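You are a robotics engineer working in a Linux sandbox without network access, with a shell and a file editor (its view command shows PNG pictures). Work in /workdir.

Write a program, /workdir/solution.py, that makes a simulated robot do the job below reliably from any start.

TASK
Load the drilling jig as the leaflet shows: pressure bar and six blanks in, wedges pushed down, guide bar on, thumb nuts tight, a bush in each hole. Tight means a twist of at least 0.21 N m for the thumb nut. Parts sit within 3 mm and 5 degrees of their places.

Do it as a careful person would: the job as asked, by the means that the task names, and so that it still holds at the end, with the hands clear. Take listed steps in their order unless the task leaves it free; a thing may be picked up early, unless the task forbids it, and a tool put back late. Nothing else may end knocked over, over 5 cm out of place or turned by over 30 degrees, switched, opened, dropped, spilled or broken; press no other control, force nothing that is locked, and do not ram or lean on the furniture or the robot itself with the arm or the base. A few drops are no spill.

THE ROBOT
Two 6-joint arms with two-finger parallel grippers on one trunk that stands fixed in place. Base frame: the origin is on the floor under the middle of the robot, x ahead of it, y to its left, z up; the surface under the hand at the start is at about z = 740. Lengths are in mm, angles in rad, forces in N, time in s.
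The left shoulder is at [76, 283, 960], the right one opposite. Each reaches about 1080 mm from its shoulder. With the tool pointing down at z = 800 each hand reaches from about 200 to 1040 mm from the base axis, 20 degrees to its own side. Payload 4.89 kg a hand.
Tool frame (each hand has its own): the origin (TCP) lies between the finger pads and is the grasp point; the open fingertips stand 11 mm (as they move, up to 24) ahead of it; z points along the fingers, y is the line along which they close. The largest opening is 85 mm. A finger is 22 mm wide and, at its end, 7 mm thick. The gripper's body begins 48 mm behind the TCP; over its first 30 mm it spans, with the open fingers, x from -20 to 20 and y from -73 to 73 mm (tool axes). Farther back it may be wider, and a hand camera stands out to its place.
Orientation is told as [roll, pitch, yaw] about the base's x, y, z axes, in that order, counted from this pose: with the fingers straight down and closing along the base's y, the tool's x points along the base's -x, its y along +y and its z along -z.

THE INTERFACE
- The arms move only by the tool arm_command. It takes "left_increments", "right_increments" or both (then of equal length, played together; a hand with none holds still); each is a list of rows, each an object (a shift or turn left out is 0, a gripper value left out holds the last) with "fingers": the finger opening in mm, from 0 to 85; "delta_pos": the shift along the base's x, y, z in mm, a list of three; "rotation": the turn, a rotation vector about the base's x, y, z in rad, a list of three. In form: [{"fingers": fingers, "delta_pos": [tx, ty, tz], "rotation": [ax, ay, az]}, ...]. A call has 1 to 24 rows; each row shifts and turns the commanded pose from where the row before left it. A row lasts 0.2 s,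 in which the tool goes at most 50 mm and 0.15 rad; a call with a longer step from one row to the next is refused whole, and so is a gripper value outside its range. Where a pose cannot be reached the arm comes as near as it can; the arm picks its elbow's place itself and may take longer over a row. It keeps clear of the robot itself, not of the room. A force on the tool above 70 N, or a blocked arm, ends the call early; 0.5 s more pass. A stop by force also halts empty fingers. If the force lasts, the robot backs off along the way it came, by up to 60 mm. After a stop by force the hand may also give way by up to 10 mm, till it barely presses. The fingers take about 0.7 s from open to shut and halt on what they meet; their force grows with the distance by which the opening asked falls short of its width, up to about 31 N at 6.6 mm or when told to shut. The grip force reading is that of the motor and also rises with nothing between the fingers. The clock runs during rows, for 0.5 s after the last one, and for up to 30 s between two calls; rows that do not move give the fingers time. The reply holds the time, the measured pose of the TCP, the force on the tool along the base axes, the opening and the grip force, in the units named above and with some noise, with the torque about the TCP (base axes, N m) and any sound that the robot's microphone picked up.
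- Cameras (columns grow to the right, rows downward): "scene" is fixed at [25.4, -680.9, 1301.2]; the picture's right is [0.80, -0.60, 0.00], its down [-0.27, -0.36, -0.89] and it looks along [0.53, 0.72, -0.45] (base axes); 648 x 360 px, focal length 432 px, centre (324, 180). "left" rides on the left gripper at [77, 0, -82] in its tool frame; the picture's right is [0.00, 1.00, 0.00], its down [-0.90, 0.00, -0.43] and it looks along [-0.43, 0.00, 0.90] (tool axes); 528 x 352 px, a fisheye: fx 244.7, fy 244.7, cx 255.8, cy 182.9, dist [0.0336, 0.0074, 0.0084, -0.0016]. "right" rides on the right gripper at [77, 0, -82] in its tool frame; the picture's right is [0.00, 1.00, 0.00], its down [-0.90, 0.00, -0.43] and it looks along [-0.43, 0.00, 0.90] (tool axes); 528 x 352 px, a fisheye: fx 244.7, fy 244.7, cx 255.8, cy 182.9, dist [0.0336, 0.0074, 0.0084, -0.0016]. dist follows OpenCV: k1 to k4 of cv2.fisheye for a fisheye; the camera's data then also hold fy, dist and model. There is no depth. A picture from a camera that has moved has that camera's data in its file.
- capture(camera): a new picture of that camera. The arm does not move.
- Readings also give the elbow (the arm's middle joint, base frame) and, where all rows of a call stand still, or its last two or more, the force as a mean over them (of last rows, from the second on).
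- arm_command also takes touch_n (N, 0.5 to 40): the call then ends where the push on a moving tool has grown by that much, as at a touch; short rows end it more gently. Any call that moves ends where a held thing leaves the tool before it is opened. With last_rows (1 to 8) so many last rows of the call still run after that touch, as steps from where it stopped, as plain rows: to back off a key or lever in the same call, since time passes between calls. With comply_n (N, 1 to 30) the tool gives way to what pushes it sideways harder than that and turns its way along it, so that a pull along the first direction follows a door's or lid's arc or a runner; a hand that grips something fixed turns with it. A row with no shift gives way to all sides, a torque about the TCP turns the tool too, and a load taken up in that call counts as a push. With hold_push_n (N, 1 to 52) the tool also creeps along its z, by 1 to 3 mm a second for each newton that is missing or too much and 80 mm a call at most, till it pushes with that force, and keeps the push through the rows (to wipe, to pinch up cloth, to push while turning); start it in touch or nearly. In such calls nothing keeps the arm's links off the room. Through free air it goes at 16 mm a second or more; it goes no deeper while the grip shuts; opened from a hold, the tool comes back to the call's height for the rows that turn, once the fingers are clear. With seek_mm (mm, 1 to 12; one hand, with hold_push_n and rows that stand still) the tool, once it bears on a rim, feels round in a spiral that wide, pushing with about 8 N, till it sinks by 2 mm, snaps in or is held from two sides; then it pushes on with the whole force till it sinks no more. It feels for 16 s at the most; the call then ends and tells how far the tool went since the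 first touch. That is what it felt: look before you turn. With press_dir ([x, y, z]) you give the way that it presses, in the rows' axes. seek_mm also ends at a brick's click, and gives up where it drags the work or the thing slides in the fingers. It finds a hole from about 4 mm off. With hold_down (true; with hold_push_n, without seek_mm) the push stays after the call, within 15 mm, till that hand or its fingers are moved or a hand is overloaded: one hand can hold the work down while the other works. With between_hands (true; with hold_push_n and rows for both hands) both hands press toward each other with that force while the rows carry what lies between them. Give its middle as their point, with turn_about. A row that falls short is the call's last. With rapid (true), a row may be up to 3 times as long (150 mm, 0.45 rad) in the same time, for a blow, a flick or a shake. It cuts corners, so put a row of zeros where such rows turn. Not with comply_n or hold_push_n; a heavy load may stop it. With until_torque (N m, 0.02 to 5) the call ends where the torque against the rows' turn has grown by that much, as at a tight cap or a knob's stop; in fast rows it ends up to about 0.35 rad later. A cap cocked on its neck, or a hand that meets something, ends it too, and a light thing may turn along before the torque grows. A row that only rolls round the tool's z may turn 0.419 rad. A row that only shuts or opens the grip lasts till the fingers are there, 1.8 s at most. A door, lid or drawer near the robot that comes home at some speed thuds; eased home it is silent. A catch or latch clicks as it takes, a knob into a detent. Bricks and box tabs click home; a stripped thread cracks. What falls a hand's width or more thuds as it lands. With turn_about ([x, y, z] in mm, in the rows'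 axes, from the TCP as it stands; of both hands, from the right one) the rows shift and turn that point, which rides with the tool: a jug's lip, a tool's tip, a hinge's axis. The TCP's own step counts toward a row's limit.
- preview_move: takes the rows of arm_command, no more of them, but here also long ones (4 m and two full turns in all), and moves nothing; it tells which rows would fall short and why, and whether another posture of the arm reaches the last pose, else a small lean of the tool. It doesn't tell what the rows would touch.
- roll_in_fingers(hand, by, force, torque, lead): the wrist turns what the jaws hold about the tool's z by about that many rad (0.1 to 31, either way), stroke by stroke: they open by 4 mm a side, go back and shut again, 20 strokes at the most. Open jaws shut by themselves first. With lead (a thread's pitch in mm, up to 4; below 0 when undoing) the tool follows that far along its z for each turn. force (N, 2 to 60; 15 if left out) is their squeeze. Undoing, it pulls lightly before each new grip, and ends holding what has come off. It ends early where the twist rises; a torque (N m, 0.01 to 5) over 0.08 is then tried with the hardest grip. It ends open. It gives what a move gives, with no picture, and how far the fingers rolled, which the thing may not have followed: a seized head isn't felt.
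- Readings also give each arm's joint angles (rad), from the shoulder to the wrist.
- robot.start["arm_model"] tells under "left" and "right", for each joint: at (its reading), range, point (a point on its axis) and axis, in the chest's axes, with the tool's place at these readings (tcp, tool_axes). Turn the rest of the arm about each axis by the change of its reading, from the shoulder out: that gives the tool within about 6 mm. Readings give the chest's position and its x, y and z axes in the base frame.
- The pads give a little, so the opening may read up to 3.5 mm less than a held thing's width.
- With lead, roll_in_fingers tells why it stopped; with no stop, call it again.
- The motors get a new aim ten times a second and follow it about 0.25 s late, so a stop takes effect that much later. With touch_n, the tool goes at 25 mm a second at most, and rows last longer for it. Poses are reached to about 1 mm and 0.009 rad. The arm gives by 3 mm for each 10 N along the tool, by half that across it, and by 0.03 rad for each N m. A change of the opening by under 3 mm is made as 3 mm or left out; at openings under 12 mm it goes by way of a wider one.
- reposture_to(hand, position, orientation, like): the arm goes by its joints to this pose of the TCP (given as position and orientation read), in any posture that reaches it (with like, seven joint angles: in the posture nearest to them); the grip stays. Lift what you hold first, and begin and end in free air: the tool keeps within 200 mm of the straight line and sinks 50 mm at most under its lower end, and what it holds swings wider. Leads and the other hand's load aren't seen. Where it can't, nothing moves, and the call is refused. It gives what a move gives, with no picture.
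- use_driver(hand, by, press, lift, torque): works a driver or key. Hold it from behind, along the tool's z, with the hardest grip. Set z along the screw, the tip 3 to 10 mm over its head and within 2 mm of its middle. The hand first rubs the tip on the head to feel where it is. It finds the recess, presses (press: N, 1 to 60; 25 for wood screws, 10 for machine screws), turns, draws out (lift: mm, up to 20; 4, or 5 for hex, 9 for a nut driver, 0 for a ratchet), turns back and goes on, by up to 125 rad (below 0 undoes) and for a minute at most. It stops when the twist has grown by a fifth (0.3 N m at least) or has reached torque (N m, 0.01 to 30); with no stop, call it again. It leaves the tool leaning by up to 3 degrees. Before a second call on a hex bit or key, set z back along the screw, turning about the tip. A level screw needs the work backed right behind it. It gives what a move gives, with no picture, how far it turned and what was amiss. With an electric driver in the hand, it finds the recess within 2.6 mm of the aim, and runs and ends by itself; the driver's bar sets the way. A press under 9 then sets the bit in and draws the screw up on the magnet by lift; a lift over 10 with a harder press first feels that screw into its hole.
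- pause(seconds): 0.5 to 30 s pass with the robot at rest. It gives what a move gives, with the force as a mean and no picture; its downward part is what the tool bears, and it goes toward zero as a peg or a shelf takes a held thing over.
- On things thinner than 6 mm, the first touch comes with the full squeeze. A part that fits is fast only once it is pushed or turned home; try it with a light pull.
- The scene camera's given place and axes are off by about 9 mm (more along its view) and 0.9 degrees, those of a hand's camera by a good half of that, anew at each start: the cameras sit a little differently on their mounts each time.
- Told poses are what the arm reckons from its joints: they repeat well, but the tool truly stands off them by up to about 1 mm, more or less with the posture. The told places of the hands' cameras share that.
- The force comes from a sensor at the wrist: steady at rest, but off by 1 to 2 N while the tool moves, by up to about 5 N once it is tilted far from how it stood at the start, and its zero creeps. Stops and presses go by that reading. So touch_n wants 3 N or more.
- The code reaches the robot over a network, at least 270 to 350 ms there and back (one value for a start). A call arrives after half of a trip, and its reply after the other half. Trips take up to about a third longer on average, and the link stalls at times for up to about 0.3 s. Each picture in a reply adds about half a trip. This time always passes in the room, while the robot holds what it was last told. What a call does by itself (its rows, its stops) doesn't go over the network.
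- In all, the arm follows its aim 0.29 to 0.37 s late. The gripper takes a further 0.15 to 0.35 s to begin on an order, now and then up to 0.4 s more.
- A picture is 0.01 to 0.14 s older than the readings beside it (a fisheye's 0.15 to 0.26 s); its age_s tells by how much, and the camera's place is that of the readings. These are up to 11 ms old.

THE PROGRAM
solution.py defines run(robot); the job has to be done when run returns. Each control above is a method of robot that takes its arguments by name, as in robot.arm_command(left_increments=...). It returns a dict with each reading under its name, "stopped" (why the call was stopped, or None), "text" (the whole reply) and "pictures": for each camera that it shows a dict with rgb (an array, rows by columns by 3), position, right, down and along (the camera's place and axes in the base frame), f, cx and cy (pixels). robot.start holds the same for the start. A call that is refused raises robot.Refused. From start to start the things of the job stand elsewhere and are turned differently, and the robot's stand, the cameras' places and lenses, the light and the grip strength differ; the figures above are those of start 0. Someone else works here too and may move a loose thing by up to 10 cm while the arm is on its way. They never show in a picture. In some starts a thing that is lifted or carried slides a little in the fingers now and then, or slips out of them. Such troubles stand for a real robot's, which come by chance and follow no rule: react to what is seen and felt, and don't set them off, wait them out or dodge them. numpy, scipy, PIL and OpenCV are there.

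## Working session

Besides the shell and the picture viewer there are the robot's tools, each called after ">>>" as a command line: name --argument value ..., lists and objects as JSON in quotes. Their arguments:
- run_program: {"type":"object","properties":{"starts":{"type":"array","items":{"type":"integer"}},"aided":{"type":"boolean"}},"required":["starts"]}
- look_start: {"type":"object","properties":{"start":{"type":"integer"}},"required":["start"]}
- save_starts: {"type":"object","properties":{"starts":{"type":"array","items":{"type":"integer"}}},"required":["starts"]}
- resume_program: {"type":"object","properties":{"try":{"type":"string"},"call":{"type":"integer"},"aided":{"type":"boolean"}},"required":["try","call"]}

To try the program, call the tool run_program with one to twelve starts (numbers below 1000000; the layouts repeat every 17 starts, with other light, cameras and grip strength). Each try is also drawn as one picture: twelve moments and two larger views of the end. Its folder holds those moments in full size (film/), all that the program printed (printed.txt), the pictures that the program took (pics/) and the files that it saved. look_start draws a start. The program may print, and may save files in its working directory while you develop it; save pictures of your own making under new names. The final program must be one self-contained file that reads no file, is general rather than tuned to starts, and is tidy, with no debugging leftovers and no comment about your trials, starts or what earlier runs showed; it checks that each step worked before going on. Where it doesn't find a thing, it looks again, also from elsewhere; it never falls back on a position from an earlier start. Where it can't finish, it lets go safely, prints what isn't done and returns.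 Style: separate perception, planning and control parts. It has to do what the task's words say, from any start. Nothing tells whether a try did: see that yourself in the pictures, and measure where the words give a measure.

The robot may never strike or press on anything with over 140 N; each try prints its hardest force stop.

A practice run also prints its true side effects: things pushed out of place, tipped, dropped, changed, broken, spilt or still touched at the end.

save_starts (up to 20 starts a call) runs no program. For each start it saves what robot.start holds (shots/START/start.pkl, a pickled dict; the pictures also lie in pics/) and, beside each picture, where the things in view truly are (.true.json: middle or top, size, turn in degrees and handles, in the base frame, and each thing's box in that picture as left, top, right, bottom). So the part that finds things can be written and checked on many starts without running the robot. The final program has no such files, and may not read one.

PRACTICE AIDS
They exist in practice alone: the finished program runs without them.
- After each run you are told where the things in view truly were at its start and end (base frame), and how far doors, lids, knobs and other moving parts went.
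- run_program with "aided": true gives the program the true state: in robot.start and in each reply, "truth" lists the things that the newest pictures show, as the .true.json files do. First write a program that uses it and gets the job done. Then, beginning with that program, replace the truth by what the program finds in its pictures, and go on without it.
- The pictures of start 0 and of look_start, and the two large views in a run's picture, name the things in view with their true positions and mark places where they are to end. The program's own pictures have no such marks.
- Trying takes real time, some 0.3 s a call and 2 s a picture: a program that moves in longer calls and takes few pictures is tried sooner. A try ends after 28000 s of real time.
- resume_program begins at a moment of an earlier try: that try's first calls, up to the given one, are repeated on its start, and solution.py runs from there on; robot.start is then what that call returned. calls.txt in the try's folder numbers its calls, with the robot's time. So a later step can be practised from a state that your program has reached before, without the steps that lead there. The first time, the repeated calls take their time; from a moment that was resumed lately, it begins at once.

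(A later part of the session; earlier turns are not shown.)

>>> run_program --starts '[36,39,40,42]' --aided true

```text
start 36: the program ran to its end; ended at 394 s after 144 calls; force stops 0; side effects: none; picture: runs/024_start36/film.png
truly, at the start (base frame, mm): pressure bar middle [542.0, -80.0, 765.0], turned 41.0 degrees; guide bar middle [628.0, -287.0, 748.0], turned 178.0 degrees; slat blank middle [536.0, 120.0, 806.0], turned -61.0 degrees; slat blank middle [578.0, 143.0, 806.0], turned -61.0 degrees; slat blank middle [620.0, 167.0, 806.0], turned -61.0 degrees; slat blank middle [661.0, 190.0, 806.0], turned -61.0 degrees; slat blank middle [647.0, 118.0, 806.0], turned -61.0 degrees; slat blank middle [689.0, 141.0, 806.0], turned -61.0 degrees; clamping wedge middle [563.0, 71.0, 786.0], turned -61.0 degrees; clamping wedge middle [605.0, 94.0, 786.0], turned -61.0 degrees; drill bush middle [518.0, -218.0, 753.0], turned 158.0 degrees; drill bush middle [420.0, -360.0, 753.0], turned 153.0 degrees; drill bush middle [806.0, -524.0, 753.0], turned 44.0 degrees; drill bush middle [846.0, -206.0, 753.0], turned 27.0 degrees; drill bush middle [564.0, -392.0, 753.0], turned 63.0 degrees; drill bush middle [550.0, -463.0, 753.0], turned 161.0 degrees
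truly, at the end (base frame, mm): pressure bar middle [715.0, -81.0, 785.0], turned 90.0 degrees; guide bar middle [628.0, -287.0, 748.0], turned 178.0 degrees; slat blank middle [401.0, 300.0, 800.0], turned -90.0 degrees; slat blank middle [578.0, 143.0, 806.0], turned -61.0 degrees; slat blank middle [620.0, 167.0, 806.0], turned -61.0 degrees; slat blank middle [661.0, 190.0, 806.0], turned -61.0 degrees; slat blank middle [647.0, 118.0, 806.0], turned -61.0 degrees; slat blank middle [689.0, 141.0, 806.0], turned -61.0 degrees; clamping wedge middle [563.0, 71.0, 786.0], turned -61.0 degrees; clamping wedge middle [605.0, 94.0, 786.0], turned -61.0 degrees; drill bush middle [518.0, -218.0, 753.0], turned 158.0 degrees; drill bush middle [420.0, -360.0, 753.0], turned 153.0 degrees; drill bush middle [806.0, -524.0, 753.0], turned 44.0 degrees; drill bush middle [564.0, -392.0, 753.0], turned 63.0 degrees; drill bush middle [550.0, -463.0, 753.0], turned 161.0 degrees; thumb nut middle [702.0, -530.0, 750.0], turned -172.0 degrees
70 trying again: the left arm did not arrive: None
84 trying again: the left arm did not arrive: None
97 trying again: the left arm did not arrive: None
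110 trying again: the left arm did not arrive: None
123 trying again: the left arm did not arrive: None
142 giving up: the blank could not be put in
144 end; cpu 81 seated 1

start 39: the program ran to its end; ended at 626 s after 223 calls; force stops 0; side effects: none; picture: runs/024_start39/film.png
truly, at the start (base frame, mm): pressure bar middle [409.0, -104.0, 765.0], turned 174.0 degrees; guide bar middle [672.0, -249.0, 748.0], turned 2.0 degrees; slat blank middle [625.0, 289.0, 806.0], turned -117.0 degrees; slat blank middle [668.0, 267.0, 806.0], turned -117.0 degrees; slat blank middle [710.0, 245.0, 806.0], turned -117.0 degrees; slat blank middle [753.0, 223.0, 806.0], turned -117.0 degrees; slat blank middle [685.0, 195.0, 806.0], turned -117.0 degrees; slat blank middle [727.0, 173.0, 806.0], turned -117.0 degrees; clamping wedge middle [599.0, 239.0, 786.0], turned -117.0 degrees; clamping wedge middle [642.0, 217.0, 786.0], turned -117.0 degrees; drill bush middle [807.0, -91.0, 753.0], turned 173.0 degrees; drill bush middle [671.0, -413.0, 753.0], turned -92.0 degrees; drill bush middle [459.0, -234.0, 753.0], turned 174.0 degrees; drill bush middle [567.0, -125.0, 753.0], turned 55.0 degrees; drill bush middle [758.0, -182.0, 753.0], turned 86.0 degrees; drill bush middle [786.0, 65.0, 753.0], turned -56.0 degrees
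truly, at the end (base frame, mm): pressure bar middle [667.0, -31.0, 785.0], turned -90.0 degrees; guide bar middle [663.0, -220.0, 748.0], turned 2.0 degrees; slat blank middle [688.0, 55.0, 820.0], turned -90.0 degrees; slat blank middle [688.0, 21.0, 820.0], turned -90.0 degrees; slat blank middle [688.0, -13.0, 820.0], turned -90.0 degrees; slat blank middle [688.0, -115.0, 820.0], turned -90.0 degrees; slat blank middle [688.0, -47.0, 820.0], turned -90.0 degrees; slat blank middle [688.0, -81.0, 820.0], turned -90.0 degrees; clamping wedge middle [653.0, -81.0, 806.0], turned -90.0 degrees; clamping wedge middle [653.0, 21.0, 806.0], turned -90.0 degrees; drill bush middle [807.0, -91.0, 753.0], turned 173.0 degrees; drill bush middle [671.0, -413.0, 753.0], turned -92.0 degrees; drill bush middle [459.0, -234.0, 753.0], turned 174.0 degrees; drill bush middle [567.0, -125.0, 753.0], turned 55.0 degrees; drill bush middle [786.0, 65.0, 753.0], turned -56.0 degrees; thumb nut middle [487.0, 33.0, 750.0], turned -7.0 degrees
221 trying again: there is no room to grip the guide bar
221 trying again: there is no room to grip the guide bar
221 trying again: there is no room to grip the guide bar
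221 trying again: there is no room to grip the guide bar
221 trying again: there is no room to grip the guide bar
221 giving up: the guide bar could not be put in
223 end; cpu 120 seated 9

start 40: the program ran to its end; ended at 1236 s after 350 calls; force stops 0; side effects: none; picture: runs/024_start40/film.png
truly, at the start (base frame, mm): pressure bar middle [592.0, -36.0, 765.0], turned -100.0 degrees; guide bar middle [671.0, -231.0, 748.0], turned -2.0 degrees; slat blank middle [582.0, 225.0, 806.0], turned -72.0 degrees; slat blank middle [628.0, 240.0, 806.0], turned -72.0 degrees; slat blank middle [673.0, 255.0, 806.0], turned -72.0 degrees; slat blank middle [719.0, 270.0, 806.0], turned -72.0 degrees; slat blank middle [691.0, 202.0, 806.0], turned -72.0 degrees; slat blank middle [736.0, 217.0, 806.0], turned -72.0 degrees; clamping wedge middle [600.0, 172.0, 786.0], turned -72.0 degrees; clamping wedge middle [645.0, 187.0, 786.0], turned -72.0 degrees; drill bush middle [661.0, -466.0, 753.0], turned -134.0 degrees; drill bush middle [539.0, -289.0, 753.0], turned 147.0 degrees; drill bush middle [795.0, -28.0, 753.0], turned 62.0 degrees; drill bush middle [593.0, -307.0, 753.0], turned 96.0 degrees; drill bush middle [382.0, -177.0, 753.0], turned 178.0 degrees; drill bush middle [789.0, -148.0, 753.0], turned 160.0 degrees
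truly, at the end (base frame, mm): pressure bar middle [667.0, -30.0, 785.0], turned -90.0 degrees; guide bar middle [688.0, -29.0, 888.0], turned 90.0 degrees; slat blank middle [688.0, -47.0, 820.0], turned -90.0 degrees; slat blank middle [688.0, -13.0, 820.0], turned -90.0 degrees; slat blank middle [688.0, 21.0, 820.0], turned -90.0 degrees; slat blank middle [688.0, 55.0, 820.0], turned -90.0 degrees; slat blank middle [688.0, -81.0, 820.0], turned -90.0 degrees; slat blank middle [688.0, -115.0, 820.0], turned -90.0 degrees; clamping wedge middle [653.0, -82.0, 806.0], turned -90.0 degrees; clamping wedge middle [653.0, 21.0, 806.0], turned -90.0 degrees; drill bush middle [687.0, 22.0, 894.0], turned -59.0 degrees; drill bush middle [688.0, -46.0, 894.0], turned -153.0 degrees; drill bush middle [687.0, 56.0, 894.0], turned 47.0 degrees; drill bush middle [687.0, -80.0, 894.0], turned -143.0 degrees; drill bush middle [688.0, -114.0, 894.0], turned -133.0 degrees; drill bush middle [688.0, -13.0, 894.0], turned 129.0 degrees
350 end; cpu 107 seated 18

start 42: the program ran to its end; ended at 1345 s after 409 calls; force stops 0; side effects: none; picture: runs/024_start42/film.png
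truly, at the start (base frame, mm): pressure bar middle [493.0, 74.0, 765.0], turned -84.0 degrees; guide bar middle [608.0, -205.0, 748.0], turned 0.0 degrees; slat blank middle [475.0, 343.0, 806.0], turned -109.0 degrees; slat blank middle [520.0, 327.0, 806.0], turned -109.0 degrees; slat blank middle [566.0, 311.0, 806.0], turned -109.0 degrees; slat blank middle [611.0, 295.0, 806.0], turned -109.0 degrees; slat blank middle [547.0, 258.0, 806.0], turned -109.0 degrees; slat blank middle [592.0, 242.0, 806.0], turned -109.0 degrees; clamping wedge middle [457.0, 290.0, 786.0], turned -109.0 degrees; clamping wedge middle [502.0, 274.0, 786.0], turned -109.0 degrees; drill bush middle [481.0, -397.0, 753.0], turned 8.0 degrees; drill bush middle [626.0, -383.0, 753.0], turned 105.0 degrees; drill bush middle [396.0, -50.0, 753.0], turned 44.0 degrees; drill bush middle [552.0, -35.0, 748.0], turned 82.0 degrees; drill bush middle [528.0, -93.0, 753.0], turned -49.0 degrees; drill bush middle [369.0, -288.0, 753.0], turned 119.0 degrees
truly, at the end (base frame, mm): pressure bar middle [617.0, 19.0, 785.0], turned -90.0 degrees; guide bar middle [639.0, 20.0, 888.0], turned 90.0 degrees; slat blank middle [638.0, -65.0, 820.0], turned -90.0 degrees; slat blank middle [638.0, 105.0, 820.0], turned -90.0 degrees; slat blank middle [638.0, 71.0, 820.0], turned -90.0 degrees; slat blank middle [638.0, 3.0, 820.0], turned -90.0 degrees; slat blank middle [638.0, 37.0, 820.0], turned -90.0 degrees; slat blank middle [638.0, -31.0, 820.0], turned -90.0 degrees; clamping wedge middle [603.0, -31.0, 806.0], turned -90.0 degrees; clamping wedge middle [603.0, 71.0, 805.0], turned -90.0 degrees; drill bush middle [639.0, 71.0, 894.0], turned 142.0 degrees; drill bush middle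 [639.0, 3.0, 894.0], turned -150.0 degrees; drill bush middle [639.0, 105.0, 894.0], turned 59.0 degrees; drill bush middle [639.0, -31.0, 894.0], turned 117.0 degrees; drill bush middle [639.0, -65.0, 894.0], turned -34.0 degrees; drill bush middle [639.0, 37.0, 894.0], turned -151.0 degrees
409 end; cpu 118 seated 18
```

```bash
cd /workdir; sed -n '/PLAN/,$p' runs/024_start36/log.txt | head -24 | cut -c1-160; echo; sed -n '/feel True rest.*w0/,$p' runs/024_start39/log.txt | head -48 | cut -c1-160
```

```text
[45 104s] PLAN pressure bar 0 right seat from [541.5 -80.3 765. ] cost 0.0 0.1 0.5 yaw 41>90 slant 0>0 open 32 28
[48 141s]    fit1 pressure bar 0.77 d[1.  0.9 0. ] r[0. 0. 0.] err[0.6 0.6 0. ] tilt0
[50 146s]    feel False rest[-0.3  0.7 -0. ] rot[-0.1 -0.3  0.1] F[0.2 0.6 0.5] w32.4
[54 156s]    held pressure bar 0.75 w17.9  err[ 0.8  1.  -0. ] tilt1
[54 156s]    jig 0.59 [738.1 -80.6 739.5] -90.0
[56 162s]    feel False rest[-0.2  0.3 -0.1] rot[-0.1 -0.2 -0.1] F[ 0.3  0.4 -1.3] w17.9
[57 165s]    feel True rest[-0.4  8.1 -0.4] rot[-0.1 -0.2 -0.1] F[ 0.3  1.8 -0.8] w17.9
[58 168s]    stop [ 0.   1.7 -0. ]
[59 171s]    feel True rest[-0.5 -0.7  3.5] rot[0.3 0.1 0. ] F[-0.3  0.1  0.9] w17.9
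[62 176s]    jig 0.55 [738.3 -80.2 739.2] -90.2
[62 176s]    fit1 pressure bar 0.90 d[-0.1 -0.1 -1.1] r[0.1 0.5 0.1] err[-0.2  0.8 -1.8] tilt0
[62 176s] PLAN blank 85 left seat from [535.7 119.5 806. ] cost 0.0 0.8 0.2 yaw -61>-90 slant 0>0 open 37 33
[65 187s]    fit1 blank 0.83 d[-0.5 -0.1 -0.2] r[-0.   0.1  0.1] err[-0.8 -0.6 -0.2] tilt0
[67 192s]    feel False rest[ 0.9 -0.3 -0.1] rot[0.  0.2 0. ] F[-0.3 -0.3  0.2] w36.8
[70 200s] PRINT trying again: the left arm did not arrive: None
[72 206s]    held blank 0.57 w22.8  err[-0.3 -0.9 -0.1] tilt0
[74 212s]    feel True rest[ 0.1 -0.1  3.9] rot[-0.1  0.2  0.1] F[-0.1 -0.2  0.1] w22.8
[76 216s] PLAN blank 85 left seat from [400.  300.  800.1] cost 0.0 0.2 0.2 yaw 90>90 slant 0>0 open 37 33
[79 224s]    fit1 blank 0.55 d[-0.7 -1.2  0. ] r[-0. -0. -0.] err[-0.7 -1.2  0.1] tilt0
[81 229s]    feel False rest[ 0.4 -0.7  0.6] rot[ 0.2 -0.1  0.2] F[ 0.1 -0.2  0.2] w36.8
[84 239s] PRINT trying again: the left arm did not arrive: None
[86 244s]    held blank 0.41 w22.8  err[-0.4 -0.8  0. ] tilt0
[88 250s]    feel True rest[-0.1 -0.1  4.1] rot[0. 0. 0.] F[-0.2 -0.3  0. ] w22.8
[90 254s] PLAN blank 85 left seat from [400. 300. 800.] cost 0.0 0.2 0.2 yaw 90>90 slant 0>0 open 37 33

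[154 414s]    feel True rest[-10.9  -0.1   1.9] rot[ 0.1 -0.1  0. ] F[-1.1 -0.2  0.1] w0.0
[155 417s] PLAN wedge 51 left seat from [599.6 238.9 786. ] cost 0.0 0.1 0.7 yaw -27>-0 slant 0>0 open 39 35
[158 423s]    fit1 wedge 0.52 d[ 0.8 -1.   0.2] r[-0.1 -0.  -0.1] err[ 1.4 -1.1  0.2] tilt0
[160 428s]    feel False rest[ 0.1 -0.4  0.4] rot[0.1 0.2 0.2] F[-0.1  0.8 -0.2] w38.9
[164 436s]    held wedge 0.56 w24.8 SLID d[0.  0.  4.6] r[0. 0. 0.] err[ 0.1 -1.1 -1.2] tilt0
[164 436s]    jig 0.58 [687.9 -31.1 740.2] -90.1
[167 447s]    feel False rest[0.4 0.5 2.1] rot[ 0.  -0.3  0.2] F[0.7 0.3 3.3] w24.8
[169 451s] PLAN wedge -51 left seat from [642.2 216.8 786. ] cost 0.0 0.1 0.7 yaw -27>-0 slant 0>0 open 39 35
[172 457s]    fit1 wedge 0.55 d[-0.2 -0.6  0.1] r[-0.   0.  -0.1] err[ 0.  -0.8  0.1] tilt0
[174 462s]    feel False rest[-0.1 -0.1  0.6] rot[-0.1  0.   0.1] F[-0.1 -0.2  0.4] w38.9
[178 470s]    held wedge 0.57 w24.8  err[-0.3 -1.  -0. ] tilt1
[178 470s]    jig 0.57 [687.7 -30.7 739.9] -90.2
[181 481s]    feel True rest[ 0.1 -0.2  3.8] rot[0.  0.1 0.2] F[-1.5  0.6  0.6] w24.8
[186 495s]    feel True rest[ 0.7 -0.   7.9] rot[ 0.   0.1 -0.3] F[-0.6 -0.5  1.6] w0.0
[189 502s]    press True tip 845.2 F[-4.1  0.7 23.1]
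[193 514s]    feel True rest[ 0.3 -0.2  7.9] rot[0.  0.1 0.2] F[-1.6  0.3  1.6] w0.0
[196 520s]    press True tip 845.1 F[-3.   1.6 23.9]
[200 533s]    feel True rest[0.2 0.2 8.1] rot[0.  0.2 0.2] F[-1.2 -0.8  1.1] w0.0
[204 541s]    press True tip 845.0 F[-3.7  1.3 23.7]
[208 553s]    feel True rest[ 0.4 -0.1  8. ] rot[ 0.2 -0.4 -0.3] F[-1.1  0.   1.9] w0.0
[210 558s]    press True tip 845.4 F[-2.   1.5 22.1]
[211 560s] PLAN guide bar 0 right seat from [ 672.9 -248.5  748. ] cost 1.4 0.3 0.4 yaw 2>90 slant 0>0 open 44 40
[214 570s]    fit1 guide bar 0.08 d[ 2.2 -0.2  0. ] r[0.  0.  0.4] err[ 12.  -28.7   0. ] tilt0
[221 588s] found guide bar 0.86[ 663. -219.]z1
[221 588s]    foreign False [ 663.5 -219.3  748. ]
[221 588s] PRINT trying again: there is no room to grip the guide bar
[221 588s] PRINT trying again: there is no room to grip the guide bar
[221 588s] PRINT trying again: there is no room to grip the guide bar
[221 588s] PRINT trying again: there is no room to grip the guide bar
[221 588s] PRINT trying again: there is no room to grip the guide bar
[221 588s] PRINT giving up: the guide bar could not be put in
[223 626s] PRINT end; cpu 120 seated 9
```

```bash
cd /workdir; sed -n '/PLAN guide/,$p' runs/024_start42/log.txt | cut -c1-150 | grep -v "feel False\|roll_in"; grep -h "stop\|SLID\|PRINT\|press" runs/024_start{39,40,42}/log.txt | grep -v "pressure bar" | cut -c1-150
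```

```text
[221 575s] PLAN guide bar 0 right seat from [ 609.1 -205.1  748. ] cost 0.0 1.2 0.4 yaw 0>90 slant 0>0 open 37 40
[224 585s]    fit1 guide bar 0.97 d[0.  0.1 0. ] r[0. 0. 0.] err[1.2 0.  0. ] tilt0
[230 599s]    held guide bar 0.84 w29.9  err[ 0.5  0.5 -0. ] tilt0
[230 599s]    jig 0.43 [638.6  20.6 739.8] -90.0
[232 606s]    feel True rest[-0.2  0.4  3.8] rot[-0.   0.   0.3] F[-0.8 -0.5 -2.7] w29.9
[235 610s]    fit1 guide bar 0.97 d[ 0.1 -0.   0.1] r[-0. -0.  0.] err[-0.1  0.6  0.3] tilt0
[235 610s]    fit1 guide bar 0.97 d[-0.   0.  -0.1] r[-0.1  0.3  0. ] err[-0.1  0.6  0.2] tilt0
[235 610s] PLAN thumb nut -135.1 right seat from [ 431.7 -343.6  750. ] cost 0.0 0.1 0.2 yaw 5>-0 slant 0>0 open 43.7 39.7
[237 616s]    fit1 thumb nut 0.59 d[ 0.2 -0.4  0. ] r[0.  0.  3.9] 
[244 632s]    held thumb nut 0.47 w29.6  
[244 632s]    fit1 guide bar 0.72 d[ 0.6 -0.6  0.3] r[-0. -0.  0.] err[0.5 0.  0.6] tilt0
[246 637s]    feel True rest[-0.9 -0.  10.5] rot[-0.1 -0.1  0.1] F[ 0.  -0.5  0.3] w29.6
[247 705s]    screw False z901.1 F[-0.2 -0.4 -0.2] w44.4
[248 769s]    screw False z898.9 F[ 0.2 -0.2 -0.1] w44.7
[249 806s]    screw True z898.1 F[ 0.2 -0.2 -0.2] w44.7
[251 809s]    fit1 guide bar 0.78 d[-0.2  0.3 -0.3] r[ 0.  0. -0.] err[0.3 0.4 0.3] tilt0
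[251 809s]    fit1 thumb nut 0.66 d[-0.9 -0.1  0.3] r[  0.    0.  -10.7] 
[251 809s] PLAN thumb nut 135.1 right seat from [ 773.1 -359.6  750. ] cost 0.0 0.1 0.2 yaw -5>0 slant 0>0 open 43.7 39.7
[253 815s]    fit1 thumb nut 0.78 d[0.2 0.1 0. ] r[ 0.   0.  -1.5] 
[259 829s]    held thumb nut 0.49 w29.6  
[259 829s]    fit1 guide bar 0.82 d[-0.1  0.   0.2] r[ 0.  0. -0.] err[0.3 0.4 0.5] tilt0
[261 834s]    feel True rest[-0.5 -0.2 10.1] rot[-0.1 -0.1 -0.2] F[ 0.1 -0.5  0.5] w29.6
[262 902s]    screw False z901.7 F[ 0.  -0.3 -0.6] w44.7
[263 966s]    screw False z899.7 F[ 0.3 -0.6 -0.3] w44.7
[264 1002s]    screw True z899.2 F[ 0.2 -0.1  0.2] w44.1
[266 1005s]    fit1 guide bar 0.76 d[ 0.2 -0.3  0. ] r[ 0.  0. -0.] err[0.5 0.1 0.5] tilt0
[266 1005s]    fit1 thumb nut 0.73 d[-0.8  0.3  0.2] r[ -0.   -0.  -14.1] 
[266 1005s] PLAN bush -85 right seat from [527.9 -92.4 753. ] cost 0.0 0.1 0.3 yaw -0>-0 slant 0>0 open 32 28
[268 1010s]    fit1 bush 0.00 d[-0.8 -0.2  0. ] r[0. 0. 0.] err[52.1 31.4  4. ] tilt90
[275 1027s] found bush 0.66[397. -50.]z1 0.54[553. -35.]z0 0.50[ 476. -123.]z0
[275 1027s]    foreign False [397.  -49.5 753. ]
[275 1027s]    foreign False [552.6 -35.3 748.7]
[275 1027s]    foreign False [ 476.  -123.4  748.7]
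[275 1027s] PLAN bush -85 right seat from [397.  -49.5 753. ] cost 0.0 0.1 0.3 yaw 30>45 slant 0>0 open 32 28
[277 1036s]    fit1 bush 0.70 d[ 0.1 -0.1  0. ] r[0. 0. 0.] err[1.1 0.4 0. ] tilt0
[283 1050s]    held bush 0.47 w17.7  err[-0.1  0.3  0.5] tilt1
[283 1050s]    fit1 guide bar 0.80 d[-0.3  0.2 -0.1] r[-0. -0.  0.] err[0.1 0.3 0.4] tilt0
[285 1056s]    feel True rest[0.2 0.6 3.5] rot[-0.1  0.1 -0.1] F[ 0.2 -0.4  0.8] w17.7
[288 1060s]    fit1 guide bar 0.82 d[ 0.   0.3 -0.2] r[-0. -0.  0.] err[0.1 0.6 0.2] tilt0
[288 1060s]    fit1 bush 0.79 d[-0.1  0.3  0.1] r[-0.1 -0.1 -0. ] err[-0.   0.9 -0.1] tilt0
[288 1060s] PLAN bush -51 right seat from [ 481.3 -396.2  753. ] cost 0.0 0.1 0.4 yaw -15>60 slant 0>0 open 32 28
[290 1066s]    fit1 bush 0.70 d[ 0.3 -0.1  0. ] r[0. 0. 0.] err[0.6 0.7 0. ] tilt0
[296 1081s]    held bush 0.47 w18.0  err[0.1 0.4 0.3] tilt0
[296 1081s]    fit1 guide bar 0.84 d[-0.  -0.1 -0. ] r[ 0.  0. -0.] err[0.1 0.5 0.2] tilt0
[298 1086s]    feel True rest[-0.   0.4 13.1] rot[ 0.1  0.1 -0.1] F[ 0.6  0.1 -0.5] w18.0
[300 1090s]    feel True rest[-0.1  0.4 13.5] rot[ 0.   0.3 -0.1] F[0.7 0.  0.5] w18.0
[302 1095s]    feel True rest[-0.7  0.3  3.8] rot[ 0.1  0.1 -0.5] F[ 0.1 -0.3  0.4] w18.0
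[305 1099s]    fit1 guide bar 0.91 d[-0.3 -0.1 -0. ] r[ 0.  0. -0.] err[-0.2  0.4  0.2] tilt0
[305 1099s]    fit1 bush 0.84 d[-0.2  0.4  0.3] r[ 0.1 -0.1 -0. ] err[-0.3  0.9  0. ] tilt0
[305 1099s] PLAN bush -17 right seat from [ 370.  -287.2  753. ] cost 0.0 0.1 0.4 yaw -0>60 slant 0>0 open 32 28
[307 1106s]    fit1 bush 0.68 d[-0.1 -0.2  0. ] r[0. 0. 0.] err[1.  0.5 0. ] tilt0
[313 1120s]    held bush 0.43 w17.7  err[0.1 0.1 0.7] tilt0
[313 1120s]    fit1 guide bar 0.85 d[0.3 0.2 0. ] r[-0. -0.  0.] err[0.1 0.6 0.2] tilt0
[315 1125s]    feel True rest[ 0.4  0.2 15.4] rot[ 0.1 -0.1 -0. ] F[-0.3 -0.1 -0.1] w17.7
[317 1130s]    feel True rest[-0.3 -0.4  3.9] rot[ 0.2  0.  -0.3] F[-0.3  0.2  0.3] w17.7
[320 1134s]    fit1 guide bar 0.95 d[-0.3  0.1 -0.3] r[ 0.  0. -0.] err[-0.2  0.7 -0.1] tilt0
[320 1134s]    fit1 bush 0.84 d[0.3 0.1 0.2] r[ 0.  -0.1 -0. ] err[ 0.1  0.8 -0.4] tilt0
[320 1134s] PLAN bush 17 right seat from [ 626.9 -382.6  753. ] cost 0.0 0.1 0.4 yaw -15>60 slant 0>0 open 32 28
[322 1141s]    fit1 bush 0.72 d[ 0.5 -0.3  0. ] r[0. 0. 0.] err[1.5 0.1 0. ] tilt0
[328 1156s]    held bush 0.52 w17.7  err[0.2 0.6 0.6] tilt0
[328 1156s]    fit1 guide bar 0.83 d[ 0.3 -0.2  0.1] r[-0. -0.  0.] err[ 0.1  0.5 -0. ] tilt0
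[330 1160s]    feel True rest[ 0.3  0.3 13.4] rot[ 0.  -0.  -0.2] F[0.1 0.  0.3] w17.7
[332 1165s]    feel True rest[-0.1  0.5  4.2] rot[ 0.   0.1 -0.3] F[-0.3  0.6  0.6] w17.7
[335 1169s]    fit1 guide bar 0.94 d[-0.   0.4 -0. ] r[ 0.  0. -0.] err[ 0.1  0.9 -0.1] tilt0
[335 1169s]    fit1 bush 0.84 d[0.4 0.  0.1] r[ 0.  -0.1 -0. ] err[ 0.5  0.9 -0.4] tilt0
[341 1182s] found bush 0.53[553. -35.]z0
[341 1182s]    foreign False [553.  -34.9 748.7]
[341 1182s] PLAN bush 51 right DOWN from [553.  -34.9 748.7] cost 0.7 0.3 0.4 yaw 1>0 slant 32>45 open 32 28
[343 1192s]    fit1 bush 0.59 d[-0.1 -0.5  0. ] r[ 0.  -1.6 -0.4] err[ 0.9 -0.4  0.7] tilt77
[349 1206s]    held bush 0.89 w17.7  err[0.3 0.2 0.8] tilt0
[351 1212s]    feel True rest[-0.   0.1  3.9] rot[0.  0.1 0. ] F[-0.2  2.  -0.4] w17.7
[353 1216s] PLAN bush 51 right seat from [ 400. -320.  753.] cost 0.0 0.1 0.4 yaw 0>60 slant 0>0 open 32 28
[356 1222s]    fit1 bush 0.68 d[ 0.3 -0.1  0. ] r[0. 0. 0.] err[ 0.3 -0.1  0. ] tilt0
[362 1236s]    held bush 0.45 w17.7  err[-0.   0.6  0.7] tilt0
[362 1236s]    fit1 guide bar 0.81 d[ 0.1 -0.4  0.1] r[-0. -0.  0.] err[0.2 0.5 0. ] tilt0
[364 1242s]    feel True rest[0.4 0.2 4.2] rot[-0.2  0.1  0.1] F[0.3 0.3 0.7] w17.7
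[367 1246s]    fit1 guide bar 0.81 d[-0.  -0.1 -0.1] r[-0. -0.  0.] err[ 0.1  0.4 -0. ] tilt0
[367 1246s]    fit1 bush 0.85 d[ 0.3 -0.   0.1] r[-0.  -0.1 -0. ] err[ 0.5  0.4 -0.4] tilt0
[373 1260s] found bush 0.49[ 476. -123.]z0
[373 1260s]    foreign False [ 476.4 -123.4  748.7]
[373 1260s] PLAN bush 85 right DOWN from [ 476.4 -123.4  748.7] cost 0.7 0.5 0.5 yaw 31>30 slant 32>45 open 32 28
[376 1272s]    fit1 bush 0.54 d[-0.5 -0.2  0. ] r[ 0.  -0.4 -0.1] err[ 0.9  0.4 -0.3] tilt90
[382 1285s]    held bush 0.55 w17.7  err[0.1 0.3 1.7] tilt13
[384 1291s]    feel True rest[ 0.5 -0.2  6. ] rot[-0.1 -0.2 -0. ] F[ 1.6 -0.9  2. ] w17.7
[386 1295s] PLAN bush 85 right seat from [ 420. -120.  753.] cost 0.0 0.1 0.4 yaw 30>60 slant 0>0 open 32 28
[388 1299s]    fit1 bush 0.72 d[-1.8 -1.1  0. ] r[0. 0. 0.] err[1.2 0.9 0. ] tilt0
[394 1312s]    held bush 0.53 w17.7  err[1.  0.8 0.6] tilt0
[394 1312s]    fit1 guide bar 0.76 d[0.1 0.3 0.1] r[-0. -0.  0.] err[0.3 0.7 0. ] tilt0
[396 1317s]    feel True rest[ 0.1  0.2 16. ] rot[ 0.2 -0.  -0. ] F[0.9 0.4 0.1] w17.7
[398 1321s]    feel True rest[-0.3  0.4 15.6] rot[-0.1 -0.1 -0.1] F[ 0.3  0.5 -3.3] w17.7
[400 1325s]    feel True rest[-0.6  0.5 17.5] rot[ 0.2  0.1 -0.1] F[-1.8 -0.1 -0.2] w17.7
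[402 1329s]    feel True rest[-0.1  0.2 15.4] rot[-0.1 -0.1  0.1] F[0.6 0.7 0. ] w17.7
[404 1334s]    feel True rest[0.3 0.5 4.3] rot[-0.1 -0.2  0.2] F[0.4 0.  0.6] w17.7
[407 1338s]    fit1 guide bar 0.74 d[-0.1 -0.2 -0.1] r[-0. -0.  0.] err[ 0.2  0.5 -0.1] tilt0
[407 1338s]    fit1 bush 0.86 d[0.2 0.2 0.2] r[-0.1 -0.1 -0. ] err[ 0.5  0.7 -0.4] tilt0
[409 1345s] PRINT end; cpu 118 seated 18
[57 165s]    stop [-0.   1.1 -0. ]
[85 237s]    held blank 0.64 w22.8 SLID d[0. 0. 0.] r[0.  1.7 0. ] err[ 0.4 -1.6 -0. ] tilt1
[164 436s]    held wedge 0.56 w24.8 SLID d[0.  0.  4.6] r[0. 0. 0.] err[ 0.1 -1.1 -1.2] tilt0
[189 502s]    press True tip 845.2 F[-4.1  0.7 23.1]
[196 520s]    press True tip 845.1 F[-3.   1.6 23.9]
[204 541s]    press True tip 845.0 F[-3.7  1.3 23.7]
[210 558s]    press True tip 845.4 F[-2.   1.5 22.1]
[221 588s] PRINT trying again: there is no room to grip the guide bar
[221 588s] PRINT trying again: there is no room to grip the guide bar
[221 588s] PRINT trying again: there is no room to grip the guide bar
[221 588s] PRINT trying again: there is no room to grip the guide bar
[221 588s] PRINT trying again: there is no room to grip the guide bar
[221 588s] PRINT giving up: the guide bar could not be put in
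[223 626s] PRINT end; cpu 120 seated 9
[57 164s]    stop [-0.  -0.4  0. ]
[70 199s]    held blank 0.72 w22.9 SLID d[0.  0.  2.5] r[ 0.  -1.4  0. ] err[-0.4 -0.4  1.1] tilt1
[129 348s]    held blank 0.60 w22.9 SLID d[ 0.   0.  -2.4] r[0. 0. 0.] err[-0.9  0.6  2.7] tilt0
[188 502s]    press True tip 844.4 F[-5.1  1.7 23.6]
[195 522s]    press True tip 844.5 F[-2.5  1.9 23. ]
[202 541s]    press True tip 844.3 F[-2.3  1.  23.5]
[209 560s]    press True tip 844.3 F[-3.2  1.6 23.6]
[350 1236s] PRINT end; cpu 107 seated 18
[60 168s]    stop [-0.  -0.3 -0. ]
[88 238s]    held blank 0.60 w22.9 SLID d[0. 0. 0.] r[0.  1.6 0. ] err[-0.4 -1.5 -0. ] tilt0
[107 287s]    held blank 0.57 w23.2 SLID d[-0.  0.  0.] r[0.  1.6 0. ] err[-0.5 -1.1 -0.5] tilt1
[188 487s]    held wedge 0.46 w24.9 SLID d[-0.  0.  0.] r[0.  1.5 0. ] err[-1.3  0.6 -0.5] tilt1
[199 517s]    press True tip 845.4 F[-4.8  2.4 23.8]
[206 536s]    press True tip 845.3 F[-1.2  0.8 22.8]
[213 554s]    press True tip 845.1 F[-1.5  1.  23.9]
[220 573s]    press True tip 845.2 F[-0.5  0.9 23.6]
[409 1345s] PRINT end; cpu 118 seated 18
```

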